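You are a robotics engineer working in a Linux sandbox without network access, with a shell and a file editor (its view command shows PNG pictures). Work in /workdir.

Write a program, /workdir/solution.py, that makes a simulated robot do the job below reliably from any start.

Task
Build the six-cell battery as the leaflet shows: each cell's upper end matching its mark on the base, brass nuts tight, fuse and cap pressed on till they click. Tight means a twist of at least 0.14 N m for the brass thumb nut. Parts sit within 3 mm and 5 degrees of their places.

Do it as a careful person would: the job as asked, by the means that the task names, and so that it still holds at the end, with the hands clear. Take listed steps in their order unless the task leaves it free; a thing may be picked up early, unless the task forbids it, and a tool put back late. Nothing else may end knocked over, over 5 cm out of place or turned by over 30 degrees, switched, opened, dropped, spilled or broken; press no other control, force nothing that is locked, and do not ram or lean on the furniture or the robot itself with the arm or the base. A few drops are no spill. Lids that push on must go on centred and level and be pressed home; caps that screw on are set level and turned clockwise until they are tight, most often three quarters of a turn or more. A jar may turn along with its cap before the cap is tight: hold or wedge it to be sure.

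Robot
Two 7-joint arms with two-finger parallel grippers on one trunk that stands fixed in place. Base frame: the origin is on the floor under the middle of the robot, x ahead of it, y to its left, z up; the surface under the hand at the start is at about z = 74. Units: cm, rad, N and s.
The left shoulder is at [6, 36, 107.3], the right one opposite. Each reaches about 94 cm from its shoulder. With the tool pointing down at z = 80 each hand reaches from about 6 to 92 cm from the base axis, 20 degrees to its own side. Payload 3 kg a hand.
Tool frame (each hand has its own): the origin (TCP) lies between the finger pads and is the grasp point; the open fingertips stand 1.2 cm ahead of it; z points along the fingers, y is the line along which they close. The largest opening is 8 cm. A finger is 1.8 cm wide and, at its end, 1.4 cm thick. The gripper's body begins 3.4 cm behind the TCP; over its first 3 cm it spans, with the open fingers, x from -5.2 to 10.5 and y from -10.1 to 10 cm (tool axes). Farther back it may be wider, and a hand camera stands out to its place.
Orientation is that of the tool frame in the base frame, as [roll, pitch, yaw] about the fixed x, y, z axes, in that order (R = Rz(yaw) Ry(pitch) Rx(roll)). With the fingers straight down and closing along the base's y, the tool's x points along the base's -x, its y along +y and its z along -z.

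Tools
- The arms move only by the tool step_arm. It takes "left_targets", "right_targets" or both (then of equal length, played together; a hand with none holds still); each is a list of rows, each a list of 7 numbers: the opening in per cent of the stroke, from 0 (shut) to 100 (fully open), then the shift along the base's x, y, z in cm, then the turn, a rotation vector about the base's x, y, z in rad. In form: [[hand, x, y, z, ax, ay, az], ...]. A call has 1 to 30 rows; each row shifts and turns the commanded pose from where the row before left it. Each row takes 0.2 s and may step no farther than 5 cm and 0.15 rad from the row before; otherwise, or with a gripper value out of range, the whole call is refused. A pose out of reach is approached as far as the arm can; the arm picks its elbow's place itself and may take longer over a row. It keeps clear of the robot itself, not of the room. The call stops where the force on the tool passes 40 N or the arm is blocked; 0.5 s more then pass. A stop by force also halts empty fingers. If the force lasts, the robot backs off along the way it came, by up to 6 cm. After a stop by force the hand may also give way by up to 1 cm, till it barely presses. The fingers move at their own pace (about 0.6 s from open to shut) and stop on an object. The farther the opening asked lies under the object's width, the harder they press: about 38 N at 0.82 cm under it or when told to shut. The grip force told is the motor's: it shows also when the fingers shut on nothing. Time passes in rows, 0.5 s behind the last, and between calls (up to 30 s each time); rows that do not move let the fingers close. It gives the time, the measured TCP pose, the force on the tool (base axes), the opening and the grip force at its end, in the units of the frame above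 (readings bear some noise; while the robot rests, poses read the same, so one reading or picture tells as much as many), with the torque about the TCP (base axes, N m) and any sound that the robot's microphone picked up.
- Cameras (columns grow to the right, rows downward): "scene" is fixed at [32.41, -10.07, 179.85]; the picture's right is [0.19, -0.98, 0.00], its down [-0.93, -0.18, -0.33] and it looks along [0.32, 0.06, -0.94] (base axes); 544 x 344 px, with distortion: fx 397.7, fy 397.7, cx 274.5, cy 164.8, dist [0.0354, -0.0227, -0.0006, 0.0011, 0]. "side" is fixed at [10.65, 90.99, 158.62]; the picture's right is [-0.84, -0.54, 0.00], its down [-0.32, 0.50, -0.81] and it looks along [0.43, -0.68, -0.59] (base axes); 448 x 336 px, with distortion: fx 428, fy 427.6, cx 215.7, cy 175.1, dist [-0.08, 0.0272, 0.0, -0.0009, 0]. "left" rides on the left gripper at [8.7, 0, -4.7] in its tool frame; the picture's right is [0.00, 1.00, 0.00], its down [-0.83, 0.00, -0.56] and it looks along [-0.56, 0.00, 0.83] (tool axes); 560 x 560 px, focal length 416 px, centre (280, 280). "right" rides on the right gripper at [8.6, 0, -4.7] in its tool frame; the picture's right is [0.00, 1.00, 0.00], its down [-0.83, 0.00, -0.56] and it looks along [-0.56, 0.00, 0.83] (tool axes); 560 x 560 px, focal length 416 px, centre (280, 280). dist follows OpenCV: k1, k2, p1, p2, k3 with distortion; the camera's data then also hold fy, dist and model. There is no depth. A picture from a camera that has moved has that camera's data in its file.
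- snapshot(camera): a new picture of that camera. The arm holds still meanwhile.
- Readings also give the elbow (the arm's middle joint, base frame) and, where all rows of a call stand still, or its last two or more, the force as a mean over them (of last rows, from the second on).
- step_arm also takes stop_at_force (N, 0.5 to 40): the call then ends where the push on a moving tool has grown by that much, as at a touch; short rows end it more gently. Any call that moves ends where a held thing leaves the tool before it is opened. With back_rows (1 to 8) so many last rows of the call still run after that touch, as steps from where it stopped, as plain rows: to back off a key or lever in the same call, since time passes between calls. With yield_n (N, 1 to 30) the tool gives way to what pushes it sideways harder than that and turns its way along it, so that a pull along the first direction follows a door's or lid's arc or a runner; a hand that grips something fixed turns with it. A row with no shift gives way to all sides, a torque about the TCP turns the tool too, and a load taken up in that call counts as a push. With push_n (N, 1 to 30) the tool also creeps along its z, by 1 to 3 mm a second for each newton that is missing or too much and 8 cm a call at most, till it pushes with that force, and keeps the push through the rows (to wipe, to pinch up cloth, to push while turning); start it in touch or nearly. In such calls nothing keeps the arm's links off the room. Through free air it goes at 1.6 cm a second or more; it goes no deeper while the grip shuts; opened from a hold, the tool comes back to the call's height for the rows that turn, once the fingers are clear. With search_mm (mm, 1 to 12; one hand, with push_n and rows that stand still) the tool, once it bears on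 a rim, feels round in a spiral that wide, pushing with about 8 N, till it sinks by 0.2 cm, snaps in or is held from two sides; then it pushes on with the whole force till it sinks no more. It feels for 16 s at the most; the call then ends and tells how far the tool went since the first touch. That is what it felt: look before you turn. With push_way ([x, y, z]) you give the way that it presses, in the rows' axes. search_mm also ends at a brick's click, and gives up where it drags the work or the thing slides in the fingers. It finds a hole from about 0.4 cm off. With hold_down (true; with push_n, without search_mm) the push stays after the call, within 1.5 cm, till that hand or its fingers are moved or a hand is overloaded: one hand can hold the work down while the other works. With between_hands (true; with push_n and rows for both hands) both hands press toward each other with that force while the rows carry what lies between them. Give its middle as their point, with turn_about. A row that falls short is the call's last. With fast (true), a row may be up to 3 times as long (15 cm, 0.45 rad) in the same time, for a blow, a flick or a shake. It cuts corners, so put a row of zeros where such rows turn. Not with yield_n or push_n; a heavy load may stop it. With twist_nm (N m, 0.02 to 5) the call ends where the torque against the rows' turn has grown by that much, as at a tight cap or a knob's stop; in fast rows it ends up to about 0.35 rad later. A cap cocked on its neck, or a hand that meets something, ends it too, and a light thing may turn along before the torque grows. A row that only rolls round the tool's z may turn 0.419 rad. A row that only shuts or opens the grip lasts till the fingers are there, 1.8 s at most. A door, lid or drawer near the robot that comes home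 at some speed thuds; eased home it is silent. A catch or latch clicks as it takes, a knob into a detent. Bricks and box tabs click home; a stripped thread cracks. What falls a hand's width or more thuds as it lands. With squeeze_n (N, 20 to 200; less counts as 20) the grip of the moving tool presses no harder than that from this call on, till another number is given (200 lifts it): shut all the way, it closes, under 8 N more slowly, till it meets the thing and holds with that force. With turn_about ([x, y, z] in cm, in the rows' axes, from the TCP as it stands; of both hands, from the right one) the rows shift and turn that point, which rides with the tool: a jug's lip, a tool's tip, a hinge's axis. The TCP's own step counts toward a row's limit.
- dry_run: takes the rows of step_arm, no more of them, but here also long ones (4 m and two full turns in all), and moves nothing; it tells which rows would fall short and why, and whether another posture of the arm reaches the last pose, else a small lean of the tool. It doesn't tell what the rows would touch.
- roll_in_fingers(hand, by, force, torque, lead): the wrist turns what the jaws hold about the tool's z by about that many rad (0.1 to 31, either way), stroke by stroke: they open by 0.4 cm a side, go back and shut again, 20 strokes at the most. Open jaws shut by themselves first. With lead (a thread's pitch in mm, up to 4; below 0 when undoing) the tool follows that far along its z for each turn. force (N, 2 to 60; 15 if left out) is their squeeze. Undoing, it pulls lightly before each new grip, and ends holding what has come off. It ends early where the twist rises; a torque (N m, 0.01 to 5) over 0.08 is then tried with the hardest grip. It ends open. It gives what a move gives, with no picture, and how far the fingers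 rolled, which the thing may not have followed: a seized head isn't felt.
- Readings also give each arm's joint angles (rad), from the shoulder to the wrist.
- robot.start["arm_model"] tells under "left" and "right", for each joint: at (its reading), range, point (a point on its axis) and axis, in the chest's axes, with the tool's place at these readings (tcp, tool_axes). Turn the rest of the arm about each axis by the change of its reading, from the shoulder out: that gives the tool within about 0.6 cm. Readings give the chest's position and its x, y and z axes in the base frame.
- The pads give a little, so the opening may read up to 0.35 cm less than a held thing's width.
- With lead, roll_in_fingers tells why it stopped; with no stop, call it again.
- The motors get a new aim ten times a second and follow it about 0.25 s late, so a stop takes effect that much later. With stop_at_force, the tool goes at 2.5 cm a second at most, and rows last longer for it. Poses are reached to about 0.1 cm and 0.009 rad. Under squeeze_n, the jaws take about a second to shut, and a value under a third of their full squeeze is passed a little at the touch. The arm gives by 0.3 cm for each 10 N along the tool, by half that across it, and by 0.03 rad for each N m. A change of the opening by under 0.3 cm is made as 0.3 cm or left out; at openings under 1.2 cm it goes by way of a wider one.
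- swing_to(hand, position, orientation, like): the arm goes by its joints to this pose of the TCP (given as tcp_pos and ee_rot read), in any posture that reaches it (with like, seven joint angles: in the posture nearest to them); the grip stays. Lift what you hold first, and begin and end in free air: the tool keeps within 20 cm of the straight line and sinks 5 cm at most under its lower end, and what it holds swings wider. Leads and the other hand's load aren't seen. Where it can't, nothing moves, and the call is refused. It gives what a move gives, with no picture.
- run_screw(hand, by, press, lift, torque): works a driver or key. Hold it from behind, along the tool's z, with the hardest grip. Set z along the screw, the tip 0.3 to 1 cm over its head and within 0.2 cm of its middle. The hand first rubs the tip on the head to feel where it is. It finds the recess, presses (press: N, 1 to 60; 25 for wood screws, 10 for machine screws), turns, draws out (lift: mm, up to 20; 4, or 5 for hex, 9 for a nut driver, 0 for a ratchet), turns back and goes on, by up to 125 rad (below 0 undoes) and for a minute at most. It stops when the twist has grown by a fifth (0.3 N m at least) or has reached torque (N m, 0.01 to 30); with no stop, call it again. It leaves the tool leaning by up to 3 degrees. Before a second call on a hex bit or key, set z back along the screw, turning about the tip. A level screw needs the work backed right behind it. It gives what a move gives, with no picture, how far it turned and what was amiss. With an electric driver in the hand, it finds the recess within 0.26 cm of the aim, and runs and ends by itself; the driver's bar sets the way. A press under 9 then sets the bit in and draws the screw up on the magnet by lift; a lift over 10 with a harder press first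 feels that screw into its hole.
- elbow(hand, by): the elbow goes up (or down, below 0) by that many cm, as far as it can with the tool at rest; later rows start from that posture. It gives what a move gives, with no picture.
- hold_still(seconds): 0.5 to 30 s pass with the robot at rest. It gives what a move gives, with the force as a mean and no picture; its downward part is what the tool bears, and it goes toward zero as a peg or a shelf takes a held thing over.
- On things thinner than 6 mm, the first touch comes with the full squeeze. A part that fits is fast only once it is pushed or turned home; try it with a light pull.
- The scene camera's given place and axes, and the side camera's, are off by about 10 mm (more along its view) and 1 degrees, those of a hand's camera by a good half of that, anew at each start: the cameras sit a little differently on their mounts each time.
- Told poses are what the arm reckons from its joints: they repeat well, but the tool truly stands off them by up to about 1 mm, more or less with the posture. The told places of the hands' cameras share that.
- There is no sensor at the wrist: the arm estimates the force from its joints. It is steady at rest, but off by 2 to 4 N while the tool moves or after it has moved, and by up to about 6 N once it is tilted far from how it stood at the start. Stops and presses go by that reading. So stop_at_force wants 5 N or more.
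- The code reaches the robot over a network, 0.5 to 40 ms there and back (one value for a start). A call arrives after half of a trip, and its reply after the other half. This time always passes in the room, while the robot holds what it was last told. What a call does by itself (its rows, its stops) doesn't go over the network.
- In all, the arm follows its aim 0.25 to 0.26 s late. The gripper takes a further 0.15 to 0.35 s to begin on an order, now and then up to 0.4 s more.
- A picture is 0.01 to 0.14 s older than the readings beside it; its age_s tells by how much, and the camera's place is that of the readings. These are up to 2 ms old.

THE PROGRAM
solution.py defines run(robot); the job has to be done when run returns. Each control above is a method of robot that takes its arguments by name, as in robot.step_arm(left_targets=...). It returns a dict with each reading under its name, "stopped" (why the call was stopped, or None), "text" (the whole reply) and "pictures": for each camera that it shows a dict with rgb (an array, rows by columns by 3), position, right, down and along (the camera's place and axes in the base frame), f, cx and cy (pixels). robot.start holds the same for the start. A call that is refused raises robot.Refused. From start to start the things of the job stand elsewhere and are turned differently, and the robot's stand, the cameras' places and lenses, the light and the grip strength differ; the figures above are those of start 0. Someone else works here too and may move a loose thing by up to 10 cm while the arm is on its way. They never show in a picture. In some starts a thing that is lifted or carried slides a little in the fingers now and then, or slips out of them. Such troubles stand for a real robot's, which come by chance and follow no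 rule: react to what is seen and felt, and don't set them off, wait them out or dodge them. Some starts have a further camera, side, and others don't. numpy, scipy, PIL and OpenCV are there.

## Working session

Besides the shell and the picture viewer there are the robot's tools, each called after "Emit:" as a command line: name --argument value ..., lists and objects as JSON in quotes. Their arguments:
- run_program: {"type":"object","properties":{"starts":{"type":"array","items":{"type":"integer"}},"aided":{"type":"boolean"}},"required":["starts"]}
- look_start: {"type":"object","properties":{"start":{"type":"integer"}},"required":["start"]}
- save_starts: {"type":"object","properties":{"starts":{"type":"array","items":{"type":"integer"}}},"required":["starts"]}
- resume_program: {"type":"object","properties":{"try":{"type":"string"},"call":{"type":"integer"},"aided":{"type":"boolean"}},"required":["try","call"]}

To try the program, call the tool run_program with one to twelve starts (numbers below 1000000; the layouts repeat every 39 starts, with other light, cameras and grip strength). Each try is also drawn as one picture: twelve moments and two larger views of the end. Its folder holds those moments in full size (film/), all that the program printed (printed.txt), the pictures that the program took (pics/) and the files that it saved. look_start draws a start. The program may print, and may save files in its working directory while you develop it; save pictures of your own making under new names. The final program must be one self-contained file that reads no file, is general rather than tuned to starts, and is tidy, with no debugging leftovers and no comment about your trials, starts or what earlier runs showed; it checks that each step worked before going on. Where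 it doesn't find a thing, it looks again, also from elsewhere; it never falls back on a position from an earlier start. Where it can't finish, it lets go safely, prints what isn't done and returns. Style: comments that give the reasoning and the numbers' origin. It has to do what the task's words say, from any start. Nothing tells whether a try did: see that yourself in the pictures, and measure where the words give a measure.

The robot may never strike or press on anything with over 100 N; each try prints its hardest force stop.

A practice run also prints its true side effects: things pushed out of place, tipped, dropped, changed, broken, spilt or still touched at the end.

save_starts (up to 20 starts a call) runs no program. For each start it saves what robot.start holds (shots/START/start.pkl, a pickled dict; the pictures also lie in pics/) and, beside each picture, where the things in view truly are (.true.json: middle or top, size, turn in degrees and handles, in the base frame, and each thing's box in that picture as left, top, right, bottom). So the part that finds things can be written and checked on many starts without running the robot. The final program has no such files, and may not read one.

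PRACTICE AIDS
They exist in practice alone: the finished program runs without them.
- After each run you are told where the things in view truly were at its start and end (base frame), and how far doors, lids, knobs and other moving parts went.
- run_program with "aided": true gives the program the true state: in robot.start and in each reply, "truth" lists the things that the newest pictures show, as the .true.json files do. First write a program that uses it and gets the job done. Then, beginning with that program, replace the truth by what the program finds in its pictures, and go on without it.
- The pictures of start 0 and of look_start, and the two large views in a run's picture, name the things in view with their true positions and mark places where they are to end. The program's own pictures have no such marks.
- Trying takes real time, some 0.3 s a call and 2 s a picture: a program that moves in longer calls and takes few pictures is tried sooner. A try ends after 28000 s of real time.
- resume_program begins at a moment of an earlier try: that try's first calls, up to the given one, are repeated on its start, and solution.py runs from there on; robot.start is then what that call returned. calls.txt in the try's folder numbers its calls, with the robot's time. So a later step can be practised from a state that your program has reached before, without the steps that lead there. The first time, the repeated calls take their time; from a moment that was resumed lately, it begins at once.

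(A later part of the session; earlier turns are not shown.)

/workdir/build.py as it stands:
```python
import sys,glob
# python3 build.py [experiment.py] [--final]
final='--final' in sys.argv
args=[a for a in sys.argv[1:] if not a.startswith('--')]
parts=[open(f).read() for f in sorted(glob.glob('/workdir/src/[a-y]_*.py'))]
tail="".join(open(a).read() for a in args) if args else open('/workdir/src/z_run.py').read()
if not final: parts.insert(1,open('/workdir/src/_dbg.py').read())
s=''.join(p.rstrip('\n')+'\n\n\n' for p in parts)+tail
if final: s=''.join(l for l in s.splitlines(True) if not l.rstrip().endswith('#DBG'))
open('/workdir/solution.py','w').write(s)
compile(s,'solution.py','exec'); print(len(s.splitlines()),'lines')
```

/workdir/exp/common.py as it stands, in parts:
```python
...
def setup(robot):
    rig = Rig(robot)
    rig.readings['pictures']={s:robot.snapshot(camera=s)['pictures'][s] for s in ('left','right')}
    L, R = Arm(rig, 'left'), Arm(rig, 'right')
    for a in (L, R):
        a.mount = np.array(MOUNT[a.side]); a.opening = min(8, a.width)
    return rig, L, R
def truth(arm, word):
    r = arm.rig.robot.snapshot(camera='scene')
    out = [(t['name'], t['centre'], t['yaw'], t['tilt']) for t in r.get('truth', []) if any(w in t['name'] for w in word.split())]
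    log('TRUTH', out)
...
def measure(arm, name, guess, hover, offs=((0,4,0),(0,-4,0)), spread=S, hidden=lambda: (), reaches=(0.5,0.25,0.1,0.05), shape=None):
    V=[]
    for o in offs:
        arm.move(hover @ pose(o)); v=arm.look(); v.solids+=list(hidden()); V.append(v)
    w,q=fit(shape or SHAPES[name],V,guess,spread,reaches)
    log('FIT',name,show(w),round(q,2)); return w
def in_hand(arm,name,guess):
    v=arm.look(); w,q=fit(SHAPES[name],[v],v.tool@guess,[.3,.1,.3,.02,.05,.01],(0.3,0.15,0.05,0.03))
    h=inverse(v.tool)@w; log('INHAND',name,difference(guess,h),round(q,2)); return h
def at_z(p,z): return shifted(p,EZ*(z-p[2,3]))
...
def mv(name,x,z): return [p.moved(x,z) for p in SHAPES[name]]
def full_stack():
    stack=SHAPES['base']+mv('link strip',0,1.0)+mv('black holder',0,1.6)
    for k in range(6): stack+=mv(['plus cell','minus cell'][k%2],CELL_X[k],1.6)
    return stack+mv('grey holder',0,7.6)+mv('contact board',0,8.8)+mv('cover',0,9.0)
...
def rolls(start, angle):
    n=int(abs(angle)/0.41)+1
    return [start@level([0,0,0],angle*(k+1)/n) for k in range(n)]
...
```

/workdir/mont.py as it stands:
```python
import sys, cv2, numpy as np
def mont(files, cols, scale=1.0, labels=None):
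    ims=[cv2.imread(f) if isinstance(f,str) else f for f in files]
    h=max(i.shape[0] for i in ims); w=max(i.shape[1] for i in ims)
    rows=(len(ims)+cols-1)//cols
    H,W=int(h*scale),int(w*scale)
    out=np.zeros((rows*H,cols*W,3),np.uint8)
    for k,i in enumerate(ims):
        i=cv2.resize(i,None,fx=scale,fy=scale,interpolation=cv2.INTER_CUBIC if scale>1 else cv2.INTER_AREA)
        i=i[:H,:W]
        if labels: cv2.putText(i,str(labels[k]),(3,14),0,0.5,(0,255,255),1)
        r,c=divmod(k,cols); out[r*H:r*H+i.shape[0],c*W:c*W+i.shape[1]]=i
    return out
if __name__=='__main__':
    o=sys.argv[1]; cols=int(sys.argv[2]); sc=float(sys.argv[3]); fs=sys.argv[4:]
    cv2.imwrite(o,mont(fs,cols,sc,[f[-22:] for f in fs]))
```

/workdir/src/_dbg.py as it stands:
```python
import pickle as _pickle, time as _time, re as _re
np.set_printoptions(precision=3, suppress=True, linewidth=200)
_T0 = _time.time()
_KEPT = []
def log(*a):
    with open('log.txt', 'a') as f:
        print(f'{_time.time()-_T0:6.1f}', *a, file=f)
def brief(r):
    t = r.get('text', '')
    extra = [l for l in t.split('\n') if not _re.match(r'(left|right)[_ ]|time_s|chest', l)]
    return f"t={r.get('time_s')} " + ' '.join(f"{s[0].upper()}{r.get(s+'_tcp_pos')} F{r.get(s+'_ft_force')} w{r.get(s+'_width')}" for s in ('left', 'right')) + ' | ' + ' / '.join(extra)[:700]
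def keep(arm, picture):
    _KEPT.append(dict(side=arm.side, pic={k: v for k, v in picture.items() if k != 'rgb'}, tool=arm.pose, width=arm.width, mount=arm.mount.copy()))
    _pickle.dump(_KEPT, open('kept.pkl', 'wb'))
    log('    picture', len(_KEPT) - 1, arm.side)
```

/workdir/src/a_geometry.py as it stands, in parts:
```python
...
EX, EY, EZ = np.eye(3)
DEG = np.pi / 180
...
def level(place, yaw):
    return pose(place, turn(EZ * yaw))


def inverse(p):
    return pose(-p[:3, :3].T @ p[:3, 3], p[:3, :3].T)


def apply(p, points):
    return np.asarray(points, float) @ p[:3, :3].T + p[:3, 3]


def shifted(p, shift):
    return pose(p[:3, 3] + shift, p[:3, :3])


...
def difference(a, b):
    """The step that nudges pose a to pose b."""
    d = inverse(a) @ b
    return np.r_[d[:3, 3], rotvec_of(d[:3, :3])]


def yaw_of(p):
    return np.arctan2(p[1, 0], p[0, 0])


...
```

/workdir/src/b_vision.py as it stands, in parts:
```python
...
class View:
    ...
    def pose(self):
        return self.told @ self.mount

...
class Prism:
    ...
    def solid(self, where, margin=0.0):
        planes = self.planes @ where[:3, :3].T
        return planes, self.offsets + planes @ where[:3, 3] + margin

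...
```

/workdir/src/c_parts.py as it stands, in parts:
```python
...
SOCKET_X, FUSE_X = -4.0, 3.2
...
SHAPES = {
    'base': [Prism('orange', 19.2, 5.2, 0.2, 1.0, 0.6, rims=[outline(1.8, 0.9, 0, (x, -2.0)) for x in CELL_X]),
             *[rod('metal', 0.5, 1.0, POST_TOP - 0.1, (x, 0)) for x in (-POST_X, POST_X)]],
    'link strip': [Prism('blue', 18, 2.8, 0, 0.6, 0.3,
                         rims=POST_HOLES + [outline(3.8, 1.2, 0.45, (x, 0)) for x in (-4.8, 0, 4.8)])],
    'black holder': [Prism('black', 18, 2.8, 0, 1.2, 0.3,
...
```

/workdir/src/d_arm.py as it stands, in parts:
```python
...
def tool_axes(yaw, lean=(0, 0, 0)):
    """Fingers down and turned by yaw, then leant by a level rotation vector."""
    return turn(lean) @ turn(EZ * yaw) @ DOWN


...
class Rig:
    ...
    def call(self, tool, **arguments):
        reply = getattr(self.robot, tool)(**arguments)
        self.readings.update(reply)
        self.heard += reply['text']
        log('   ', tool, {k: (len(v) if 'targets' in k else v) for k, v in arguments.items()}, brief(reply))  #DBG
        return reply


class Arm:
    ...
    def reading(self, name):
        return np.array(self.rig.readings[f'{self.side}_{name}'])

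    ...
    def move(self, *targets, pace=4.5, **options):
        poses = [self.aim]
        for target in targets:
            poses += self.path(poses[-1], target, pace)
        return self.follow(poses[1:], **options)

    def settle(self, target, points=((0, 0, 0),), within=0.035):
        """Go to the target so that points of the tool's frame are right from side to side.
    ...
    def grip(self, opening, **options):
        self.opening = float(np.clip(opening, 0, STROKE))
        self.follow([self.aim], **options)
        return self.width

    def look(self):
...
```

```bash
cd /workdir; ./lg | grep -v picture | grep -E "^runs|FIT|INH|vs|OK|stopped|TRUTH|Err|ound|NUT|before|after" | sed 's/brass thumb //g;s/battery //g;s/L\[[^|]* R\[/R[/' | cut -c1-200; ./lg | grep -v picture | sed 's/L\[[^|]* R\[/R[/' | grep step_arm | sed -n '22,28p' | cut -c1-150
```

```text
runs/014_start36
   3.3 FIT nut [53.748 -4.719 73.997] rot [-0.086  0.022 -0.   ] 0.73
   4.6 before [-0.033 -0.005  0.116  0.     0.     0.   ]
   5.4 after [-0.025  0.02   0.126  0.     0.     0.   ]
   7.4 INHAND nut [-0.022  0.048  0.201 -0.001  0.005  0.   ] 0.73
  13.6 FIT base [62.582 -1.088 74.133] rot [  0.411   0.228 -95.719] 0.55
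  19.9     step_arm {'right_targets': 6, 'stop_at_force': 5} t=312.7 R[61.73, -9.25, 86.11] F[0.4, -0.2, 0.0] w1.87 | stopped in row 6 (right hand): the force on the tool changed by as much as was ask
  20.3 OK False [-0.055 -0.024 10.775  0.     0.005 -0.676]
  50.5 OK first [-0.047 -0.072 10.735 -0.002  0.001  0.382] [ 0.07  0.18 -0.02]
  52.6 NUT [ 0.007 -0.011 10.461] 0.6097560975609756
  53.0 TRUTH [('base', [62.5, -1.2, 79.4], -95.0, 0), ('cover', [62.5, -1.2, 83.5], -96.0, 0), ('nut', [61.7, -9.4, 85.1], 56.0, 0), ('nut', [51.0, 0.9, 74.6], -24.0, 0)]
  77.1 NUT True [ 0.041 -0.027 10.402] 0.6060606060606061 [-0.16  0.07  0.01] -149.90097730963447
  77.4 TRUTH [('base', [62.4, -1.2, 79.4], -95.0, 0), ('cover', [62.4, -1.2, 83.5], -96.0, 0), ('nut', [61.7, -9.4, 85.0], 116.0, 0), ('nut', [51.0, 0.9, 74.6], -24.0, 0)]
  85.3     step_arm {'right_targets': 13, 'twist_nm': 0.1} t=345.0 R[61.68, -9.33, 86.05] F[1.4, 1.2, 0.2] w1.91 | stopped in row 3 (right hand): the torque grew by the amount asked; the commanded pos
  87.4 NUT False [ 0.081 -0.019 10.402] 0.2909090909090909 [ 0.    0.18 -0.08] 94.94937159765882
  87.7 TRUTH [('base', [62.4, -1.2, 79.4], -95.0, 0), ('cover', [62.4, -1.2, 83.5], -96.0, 0), ('nut', [61.7, -9.4, 85.0], 61.0, 0), ('nut', [51.0, 0.9, 74.6], -24.0, 0)]
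  90.6 FIT nut [51.047  1.106 74.109] rot [0.064 1.033 0.   ] 0.78
  91.9 before [-0.006  0.026  0.021  0.     0.     0.   ]
  92.8 after [ 0.044 -0.088  0.002  0.     0.     0.   ]
  95.0 INHAND nut [ 0.098  0.03   0.08  -0.004  0.009  0.   ] 0.71
 101.2 FIT base [62.423 -1.09  73.987] rot [  0.39    0.129 -95.739] 0.6
 108.3     step_arm {'right_targets': 7, 'stop_at_force': 5} t=374.0 R[63.31, 7.07, 85.92] F[1.9, 0.9, 0.1] w1.87 | stopped in row 7 (right hand): the force on the tool changed by as much as was asked
 108.7 OK False [ 0.03   0.005 10.607 -0.001  0.008 -0.475]
 133.3 OK first [ 0.002  0.047 10.596 -0.009  0.013  0.577] [ 0.02  0.06 -0.01]
 134.9 NUT [-0.075 -0.019 10.635] 0.7710843373493976
 135.2 TRUTH [('base', [62.5, -1.3, 79.4], -96.0, 0), ('cover', [62.5, -1.2, 83.5], -96.0, 0), ('nut', [61.7, -9.4, 85.0], 61.0, 0), ('nut', [63.2, 6.9, 85.0], -85.0, 0)]
 144.9     step_arm {'right_targets': 13, 'twist_nm': 0.1} t=391.7 R[63.32, 6.95, 86.08] F[2.3, 0.7, -0.7] w1.91 | stopped in row 3 (right hand): the torque grew by the amount asked; the commanded pos
 147.4 NUT False [ 0.056 -0.037 10.506] 0.3072289156626506 [-0.02  0.31  0.03] 101.7602456203015
 147.9 TRUTH [('base', [62.4, -1.2, 79.4], -95.0, 0), ('cover', [62.4, -1.2, 83.5], -95.0, 0), ('nut', [61.7, -9.4, 85.0], 61.0, 0), ('nut', [63.2, 6.9, 85.0], -133.0, 0)]
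  76.7     step_arm {'right_targets': 1} t=337.8 R[61.71, -9.3, 86.05] F[-0.6, -0.7, 1.4] w3.01 | 
  77.6     step_arm {'right_targets': 1} t=338.6 R[61.7, -9.4, 86.05] F[0.8, 0.0, 1.3] w3.01 | 
  78.4     step_arm {'right_targets': 13} t=341.7 R[61.67, -9.38, 86.06] F[0.3, 0.8, -0.2] w3.01 | 
  81.6     step_arm {'right_targets': 1, 'squeeze_n': 20} t=343.6 R[61.67, -9.38, 86.05] F[0.9, 1.8, -0.9] w1.91 | 
  85.3     step_arm {'right_targets': 13, 'twist_nm': 0.1} t=345.0 R[61.68, -9.33, 86.05] F[1.4, 1.2, 0.2] w1.91 | stopped in row 3 (right hand): the 
  87.0     step_arm {'right_targets': 1} t=346.1 R[61.68, -9.33, 86.05] F[1.5, 0.4, 0.2] w3.01 | 
  88.0     step_arm {'right_targets': 1, 'squeeze_n': 200} t=347.3 R[61.68, -9.33, 86.04] F[1.3, 0.4, 0.3] w4.0 | 
```

```bash
cd /workdir && cat >> exp/common.py <<'E'
def pecks(R,name,held,base,stack,x,top,deep,offs,force,hover):
    for o in offs:
        T=hover(base,x,o,top+.35)
        R.settle(T,[held[:3,3]])
        ok=R.move(shifted(R.aim,EZ*(deep-top-.35)),pace=.2,stop_at_force=force)
        log('PECK',force,o,ok,difference(base@pose([x,0,0]),R.pose@held)[:3],R.reading('ft_force'))
        R.move(hover(base,x,(0,0),top+.6))
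E
cat > exp/e6.py <<'E'
def run(robot):
    rig,L,R=setup(robot)
    base=level([62.5,-1.2,74.0],-95.4*DEG); stack=full_stack()
    c,x,name=[53.7,-4.9,74],8.2,'nut'
    w=level(c,0); G=pose([0,0,1.4],tool_axes(0)); R.opening=4
    w=measure(R,name,w,at_z(w@G,91),spread=[.5,.5,.5,.02,.02,.01]); w=level(w[:3,3],0)
    R.move(at_z(w@G,91),shifted(w@G,3*EZ)); R.move(w@G,stop_at_force=6)
    R.grip(0)
    R.move(shifted(R.aim,2*EZ),pace=1); R.move(at_z(R.aim,93))
    held=in_hand(R,name,inverse(G)); off=held[:3,3]
    def hover(base,x,o,z):
        T=pose(apply(base,[x+o[0],o[1],z]),tool_axes(-5*DEG)); return shifted(T,-T[:3,:3]@off)
    base=measure(R,'base',base,hover(base,x,(0,0),14),((0,5,0),(0,-3,0)),hidden=lambda:[p.solid(R.pose@held,.05) for p in SHAPES[name]],shape=stack)
    base=level(base[:3,3],yaw_of(base))
    R.move(hover(base,x,(0,0),11.5))
    pecks(R,name,held,base,stack,x,10.8,10.2,[(0,0),(.1,0),(-.1,0),(0,.1),(0,-.1),(.17,0),(-.17,0),(0,.17),(0,-.17)],12,hover)
    truth(R,'base'); in_hand(R,name,held)
    for o in ((.25,0),(0,.25)):
        R.settle(hover(base,x,o,10.9),[off])
        r=rig.call('step_arm',right_targets=[[0,0,0,0,0,0,0]]*3,push_n=8,search_mm=4); R.aim=R.pose
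        log('PECK search',o,difference(base@pose([x,0,0]),R.pose@held)[:3]); truth(R,'base')
        R.move(shifted(R.aim,EZ))
E
python3 build.py exp/common.py exp/e6.py
```

```text
633 lines
```

Emit:
resume_program --try "010_start36" --call 292 --aided true

```text
start 36: the program ran to its end; ended at 391 s after 79 calls; force stops 0; side effects: pack nut is still touched; picture: runs/015_start36/film.png
truly, at the start (base frame, cm): battery base middle [62.4, -1.3, 79.4], turned -95.0 degrees; link strip middle [57.1, 22.3, 75.7], turned -90.0 degrees; black cell holder middle [69.1, 22.4, 76.0], turned -90.0 degrees; grey cell holder middle [39.3, -0.4, 74.6], turned 153.0 degrees; contact board middle [75.1, 22.4, 76.4], turned -90.0 degrees; battery cover middle [63.1, 22.4, 75.9], turned -90.0 degrees; lithium cell middle [46.2, -10.5, 77.5], turned 89.0 degrees; lithium cell middle [68.6, -20.6, 78.1], turned -93.0 degrees; lithium cell middle [79.9, -24.5, 77.5], turned -46.0 degrees; lithium cell middle [74.1, -15.7, 78.1], turned -93.0 degrees; lithium cell middle [73.9, -2.3, 77.5], turned -17.0 degrees; lithium cell middle [68.4, -25.8, 78.1], turned -93.0 degrees; brass thumb nut middle [53.7, -4.9, 74.6], turned 130.0 degrees; brass thumb nut middle [51.0, 0.9, 74.6], turned -24.0 degrees; purple fuse middle [78.8, -5.7, 74.4], turned 29.0 degrees; red socket cap middle [71.4, -7.3, 74.8], turned 94.0 degrees
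truly, at the end (base frame, cm): battery base middle [59.9, -1.9, 79.7], turned -74.0 degrees; link strip middle [60.0, -2.0, 75.5], turned -75.0 degrees; black cell holder middle [60.0, -2.0, 76.4], turned -75.0 degrees; grey cell holder middle [60.0, -1.8, 82.4], turned -75.0 degrees; contact board middle [59.9, -1.8, 84.0], turned -75.0 degrees; battery cover middle [59.9, -1.8, 83.8], turned -75.0 degrees; lithium cell middle [58.4, 3.9, 79.2], turned 174.0 degrees; lithium cell middle [59.0, 1.6, 79.3], turned -79.0 degrees; lithium cell middle [61.0, -5.4, 79.5], turned -31.0 degrees; lithium cell middle [61.6, -7.7, 79.5], turned -76.0 degrees; lithium cell middle [59.7, -0.7, 79.3], turned 116.0 degrees; lithium cell middle [60.3, -3.0, 79.4], turned -80.0 degrees; brass thumb nut middle [62.1, -9.7, 85.5], turned 131.0 degrees; brass thumb nut middle [51.0, 0.9, 74.6], turned -24.0 degrees; purple fuse middle [78.8, -5.7, 74.4], turned 29.0 degrees; red socket cap middle [71.4, -7.3, 74.8], turned 94.0 degrees
```

```bash
cd /workdir; ./lg | grep -v picture | grep -E "^runs|FIT|INH|PECK|TRUTH|Err|search" | sed 's/brass thumb //g;s/battery //g;s/L\[[^|]* R\[/R[/' | cut -c1-500; ./lg | grep -c "right_targets': 2}"
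```

```text
runs/015_start36
   3.6 FIT nut [53.748 -4.719 73.997] rot [-0.086  0.022 -0.   ] 0.73
   7.6 INHAND nut [-0.058  0.044  0.239 -0.002  0.006  0.   ] 0.74
  10.7 FIT base [62.511 -1.034 74.109] rot [ -0.097   0.21  -95.465] 0.73
  19.7 PECK 12 (0, 0) True [ 0.043  0.003 10.54 ] [-0.2 -1.   6.8]
  27.8 PECK 12 (0.1, 0) False [ 0.065  0.068 10.88 ] [0.9 2.7 1.1]
  32.8 PECK 12 (-0.1, 0) False [-0.08   0.087 10.88 ] [1.6 0.1 2.8]
  37.5 PECK 12 (0, 0.1) False [-0.003  0.174 10.829] [1.  0.2 0.7]
  43.7 PECK 12 (0, -0.1) False [ 0.013 -0.02  10.87 ] [-0.3 -0.2  0.7]
  48.5 PECK 12 (0.17, 0) True [ 0.257 -0.035 10.51 ] [-4.8 -2.6  7.5]
  55.5 PECK 12 (-0.17, 0) False [-0.196 -0.004 10.869] [-0.2  0.7 -0.1]
  61.1 PECK 12 (0, 0.17) False [-0.004  0.233 10.87 ] [0.8 0.4 0.5]
  66.0 PECK 12 (0, -0.17) False [-0.013 -0.108 10.87 ] [-0.3 -0.5  1.9]
  67.6 TRUTH [('base', [62.4, -1.5, 79.4], -95.0, 0)]
  68.0 INHAND nut [-0.016 -0.011  0.005 -0.012  0.017  0.   ] 0.73
 115.7     step_arm {'right_targets': 3, 'push_n': 8, 'search_mm': 4} t=369.9 R[61.87, -9.88, 85.78] F[-1.5, 4.0, 6.8] w1.87 | the right tool went since the first touch: [0.07, -0.29, -0.02]
 115.7 PECK search (0.25, 0) [ 0.557  0.105 10.509]
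 116.2 TRUTH [('base', [60.8, -1.8, 79.4], -83.0, 0)]
 178.7     step_arm {'right_targets': 3, 'push_n': 8, 'search_mm': 4} t=390.4 R[62.18, -9.38, 85.83] F[-1.8, 3.2, 9.0] w1.87 | the right tool went since the first touch: [0.07, 0.03, 0.06]
 178.7 PECK search (0, 0.25) [ 0.028  0.356 10.56 ]
 179.4 TRUTH [('base', [59.8, -1.5, 79.5], -76.0, 2)]
27
```

```bash
cd /workdir
cat >> exp/common.py <<'E'
def top_stack(): return mv('contact board',0,8.8)+mv('cover',0,9.0)+SHAPES['base'][1:]
def spot(fitted,local,axes=np.eye(3)): return level(apply(fitted,local),yaw_of(fitted))@pose(axes=axes)
def press(R,base,x,z):
    R.move(at_z(R.aim,max(R.aim[2,3],90))); R.grip(0)
    T=spot(base,[x,0,z+1.2+1],tool_axes(90*DEG))
    R.move(at_z(T,90),T)
    for f in (10,20,30):
        ok=R.move(shifted(T,-3*EZ),pace=.2,stop_at_force=f); log('PRESS',f,ok,R.pose[2,3]-1.2-base[2,3])
    R.move(at_z(T,91))
E
cat > exp/e7.py <<'E'
def run(robot):
    rig,L,R=setup(robot)
    base=level([62.5,-1.2,74.0],-95.4*DEG); stack=full_stack()
    # cap
    name='cap'; w=level([71.4,-7.3,74],94*DEG); G=pose([0,0,1.7],tool_axes(0)); R.opening=3.5
    w=measure(R,name,w,at_z(w@G,91),spread=[.5,.5,.5,.005,.005,.1]); w=level(w[:3,3],yaw_of(w))
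    G=pose([0,0,1.7],tool_axes(-90*DEG)); R.opening=4
    G=pose([0,0,1.7],tool_axes(90*DEG))
    R.move(at_z(w@G,91),shifted(w@G,3*EZ)); R.move(w@G,stop_at_force=6)
    R.grip(0)
    R.move(shifted(R.aim,2*EZ),pace=1); R.move(at_z(R.aim,93))
    held=in_hand(R,name,inverse(G))
    hover=spot(base,[SOCKET_X,0,14])@inverse(held)
    base=measure(R,'base',base,hover,((0,4,0),(0,-4,0)),hidden=lambda:[p.solid(R.pose@held,.05) for p in SHAPES[name]],shape=top_stack())
    R.settle(spot(base,[SOCKET_X,0,11.2])@inverse(held),[held[:3,3]]); R.look()
    for f in (8,16,28):
        ok=R.move(spot(base,[SOCKET_X,0,9.2])@inverse(held),pace=.15,stop_at_force=f); log('OK',f,ok,difference(base@pose([SOCKET_X,0,0]),R.pose@held)); R.look(); truth(R,'cap')
    R.grip(4); R.move(at_z(R.aim,93)); truth(R,'cap base')
    # stage the fuse
    name='fuse'; w=level([78.8,-5.7,74],29*DEG); G=pose([0,-.6,1.35],tool_axes(90*DEG)); R.opening=4.5
    w=measure(R,name,w,at_z(w@G,91),spread=[.5,.5,.5,.005,.005,.1]); w=level(w[:3,3],yaw_of(w))
    R.move(at_z(w@G,91),shifted(w@G,3*EZ)); R.move(w@G,stop_at_force=6)
    R.grip(0); R.move(at_z(R.aim,90))
    w=level([45,-18,74.15],90*DEG); R.move(at_z(w@G,90),shifted(w@G,2*EZ)); R.move(w@G,stop_at_force=6); R.grip(4.5); R.move(at_z(R.aim,90))
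E
python3 build.py exp/common.py exp/e7.py
```

```text
644 lines
```

Emit:
resume_program --try "010_start36" --call 292 --aided true

```text
start 36: the program ran to its end; ended at 340 s after 46 calls; force stops 1, the hardest at 40 N; side effects: none; picture: runs/016_start36/film.png
truly, at the start (base frame, cm): battery base middle [62.4, -1.3, 79.4], turned -95.0 degrees; link strip middle [57.1, 22.3, 75.7], turned -90.0 degrees; black cell holder middle [69.1, 22.4, 76.0], turned -90.0 degrees; grey cell holder middle [39.3, -0.4, 74.6], turned 153.0 degrees; contact board middle [75.1, 22.4, 76.4], turned -90.0 degrees; battery cover middle [63.1, 22.4, 75.9], turned -90.0 degrees; lithium cell middle [46.2, -10.5, 77.5], turned 89.0 degrees; lithium cell middle [68.6, -20.6, 78.1], turned -93.0 degrees; lithium cell middle [79.9, -24.5, 77.5], turned -46.0 degrees; lithium cell middle [74.1, -15.7, 78.1], turned -93.0 degrees; lithium cell middle [73.9, -2.3, 77.5], turned -17.0 degrees; lithium cell middle [68.4, -25.8, 78.1], turned -93.0 degrees; brass thumb nut middle [53.7, -4.9, 74.6], turned 130.0 degrees; brass thumb nut middle [51.0, 0.9, 74.6], turned -24.0 degrees; purple fuse middle [78.8, -5.7, 74.4], turned 29.0 degrees; red socket cap middle [71.4, -7.3, 74.8], turned 94.0 degrees
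truly, at the end (base frame, cm): battery base middle [62.5, -1.2, 79.4], turned -95.0 degrees; link strip middle [62.5, -1.2, 75.3], turned -95.0 degrees; black cell holder middle [62.5, -1.2, 76.2], turned -96.0 degrees; grey cell holder middle [62.5, -1.2, 82.2], turned -95.0 degrees; contact board middle [62.5, -1.2, 83.8], turned -95.0 degrees; battery cover middle [62.5, -1.2, 83.5], turned -95.0 degrees; lithium cell middle [63.1, 4.8, 79.1], turned 153.0 degrees; lithium cell middle [62.9, 2.4, 79.1], turned -98.0 degrees; lithium cell middle [62.2, -4.8, 79.1], turned -51.0 degrees; lithium cell middle [61.9, -7.2, 79.1], turned -98.0 degrees; lithium cell middle [62.6, 0.0, 79.1], turned 96.0 degrees; lithium cell middle [62.4, -2.4, 79.1], turned -99.0 degrees; brass thumb nut middle [53.7, -4.9, 74.6], turned 130.0 degrees; brass thumb nut middle [51.0, 0.9, 74.6], turned -24.0 degrees; purple fuse middle [78.8, -5.7, 74.4], turned 29.0 degrees; red socket cap middle [62.9, 2.8, 84.9], turned -96.0 degrees
```

```bash
cd /workdir; ./lg | grep -v picture | grep -E "^runs|FIT|INH|OK|TRUTH|Err|\| [a-z]" | sed 's/brass thumb //g;s/battery //g;s/L\[[^|]* R\[/R[/' | cut -c1-300;  d=$(ls -d runs/* | tail -1); tail -1 $d/calls.txt; python3 mont.py tmp/a.png 4 0.75 $(ls $d/pics/*_right.png | grep -v 000_ | sort | tail -9 | head -8)
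```

```text
runs/016_start36
   3.6 FIT cap [71.495 -7.125 73.94 ] rot [-0.059 -0.099 93.567] 0.86
   7.8 INHAND cap [ 0. -0. -0.  0.  0.  0.] 0.0
  12.8 FIT base [62.499 -1.001 74.066] rot [ -0.093   0.422 -95.409] 0.72
  20.3     step_arm {'right_targets': 15, 'stop_at_force': 8} t=314.6 R[62.95, 2.9, 86.3] F[1.5, 1.4, 2.6] w2.14 | stopped in row 9 (right hand): the force on the tool changed by as much as was asked; the commanded pose now lies on the row's line, as far along as the tool got
  20.3 OK 8 False [-0.027 -0.016 10.508  0.006 -0.004 -0.   ]
  21.1 TRUTH [('red socket cap', [63.0, 2.8, 85.6], -95.0, 0)]
  29.6     step_arm {'right_targets': 9, 'stop_at_force': 16} t=316.8 R[62.97, 2.97, 86.25] F[-0.2, -1.9, 3.4] w2.14 | stopped in row 8 (right hand): the force on the tool changed by as much as was asked; the commanded pose now lies on the row's line, as far along as the tool got
  29.6 OK 16 False [-0.102  0.002 10.458  0.008 -0.002 -0.   ]
  30.6 TRUTH [('red socket cap', [63.1, 2.9, 85.6], -95.0, 0)]
  39.8     step_arm {'right_targets': 9, 'stop_at_force': 28} t=319.2 R[62.95, 2.85, 85.56] F[-4.7, -2.5, 15.5] w2.14 | heard: snap
  39.8 OK 28 True [ 0.022 -0.005  9.773  0.006 -0.002 -0.   ]
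  40.8 TRUTH [('red socket cap', [63.0, 2.8, 85.0], -95.0, 0)]
  45.4 TRUTH [('base', [62.5, -1.2, 79.4], -95.0, 0), ('red socket cap', [62.9, 2.8, 84.9], -96.0, 0)]
  47.4 FIT fuse [78.791 -5.588 74.056] rot [ 0.014  0.003 28.025] 0.66
  47.8     step_arm {'right_targets': 4} t=329.4 R[79.02, -6.18, 78.4] F[-0.1, -0.4, -1.0] w4.54 | stops so far: 1, the hardest at 40 N / stopped in row 4 (right hand): the force on the tool passed its limit at 40 N (the readings are from after the stop); the commanded pose is now the measured one
  48.2     step_arm {'right_targets': 1, 'stop_at_force': 6} t=330.6 R[79.02, -6.16, 77.65] F[-0.2, 1.3, 0.3] w4.54 | stops so far: 1, the hardest at 40 N / stopped in row 1 (right hand): the force on the tool changed by as much as was asked; the commanded pose now lies on the row's line, as far alo
  48.5     step_arm {'right_targets': 1} t=332.2 R[79.02, -6.15, 77.69] F[1.1, -0.7, -0.6] w0.0 | stops so far: 1, the hardest at 40 N
  48.8     step_arm {'right_targets': 3} t=333.5 R[78.97, -6.11, 90.07] F[-1.1, 1.2, -1.7] w0.0 | stops so far: 1, the hardest at 40 N
  49.5     step_arm {'right_targets': 11} t=336.3 R[45.6, -18.03, 77.57] F[0.4, 1.7, 0.1] w0.0 | stops so far: 1, the hardest at 40 N
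  49.9     step_arm {'right_targets': 1, 'stop_at_force': 6} t=337.7 R[45.64, -18.07, 75.48] F[-1.2, 0.9, 0.2] w0.0 | stops so far: 1, the hardest at 40 N
  50.2     step_arm {'right_targets': 1} t=339.0 R[45.64, -18.08, 75.49] F[-1.4, 1.1, 0.1] w4.5 | stops so far: 1, the hardest at 40 N
  50.5     step_arm {'right_targets': 4} t=340.3 R[45.68, -18.06, 89.99] F[0.9, -0.2, -2.8] w4.5 | stops so far: 1, the hardest at 40 N
338 340.3 s step_arm
```

View /workdir/tmp/a.png

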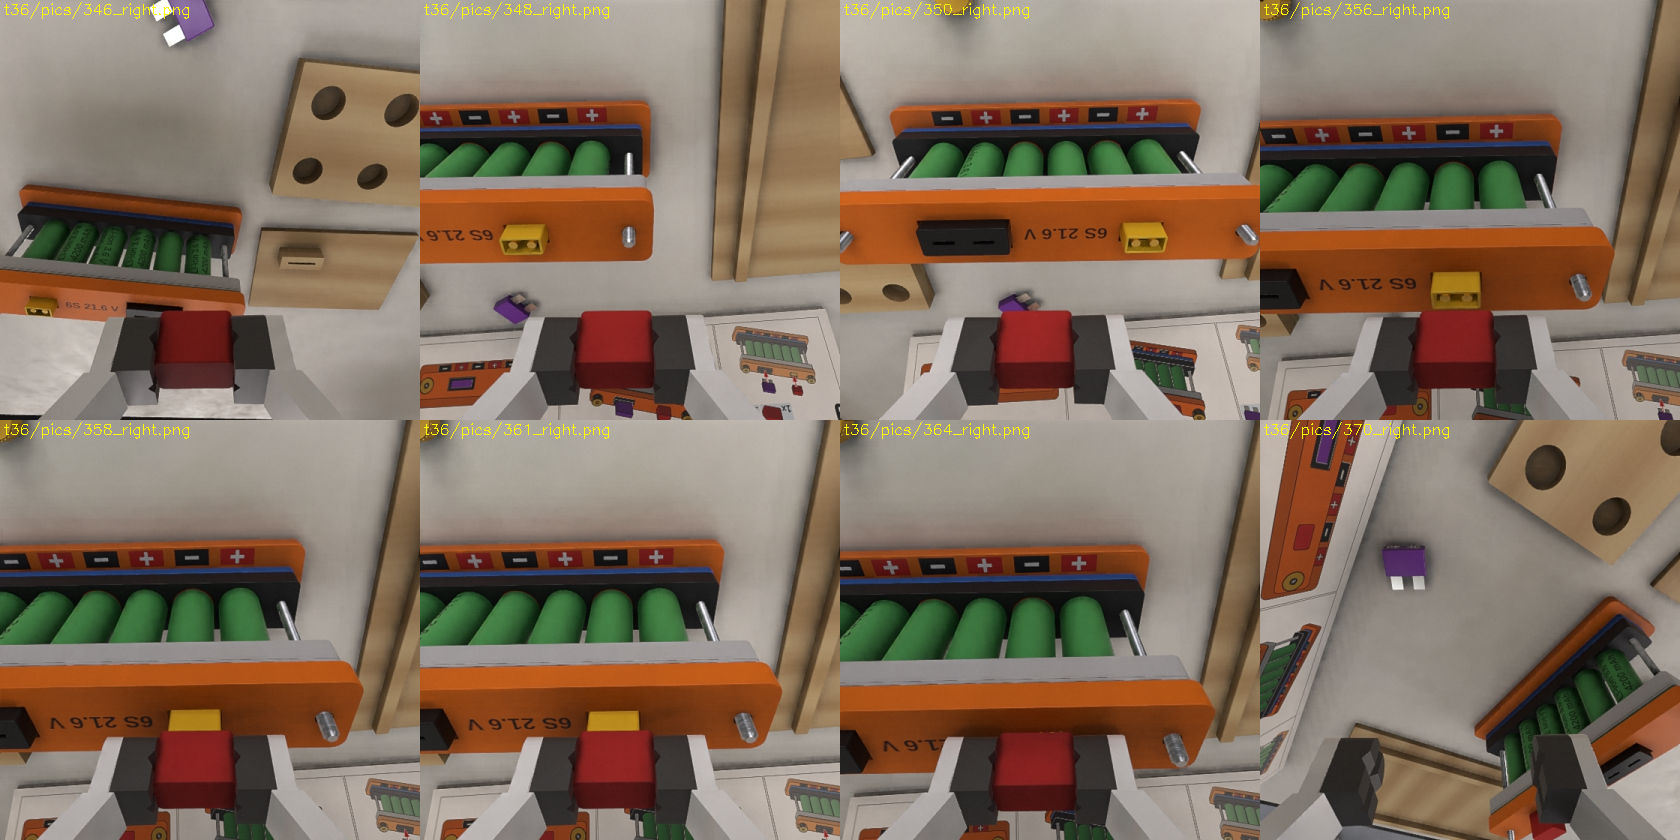

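```bash
cd /workdir; ls; wc -l src/*.py exp/*.py
```

```text
build.py
dev.py
exp
lg
lib0.py
mont.py
pics
runs
shots
solution.py
src
start0
t1.py
t2.py
t3.py
t4.py
t5.py
t6.py
t7.py
tab.py
tmp
   17 src/_dbg.py
   78 src/a_geometry.py
  294 src/b_vision.py
   42 src/c_parts.py
  134 src/d_arm.py
   55 exp/common.py
   29 exp/e1.py
   34 exp/e2.py
   29 exp/e3.py
   28 exp/e4.py
   39 exp/e5.py
   22 exp/e6.py
   24 exp/e7.py
   15 exp/survey.py
  840 total
```

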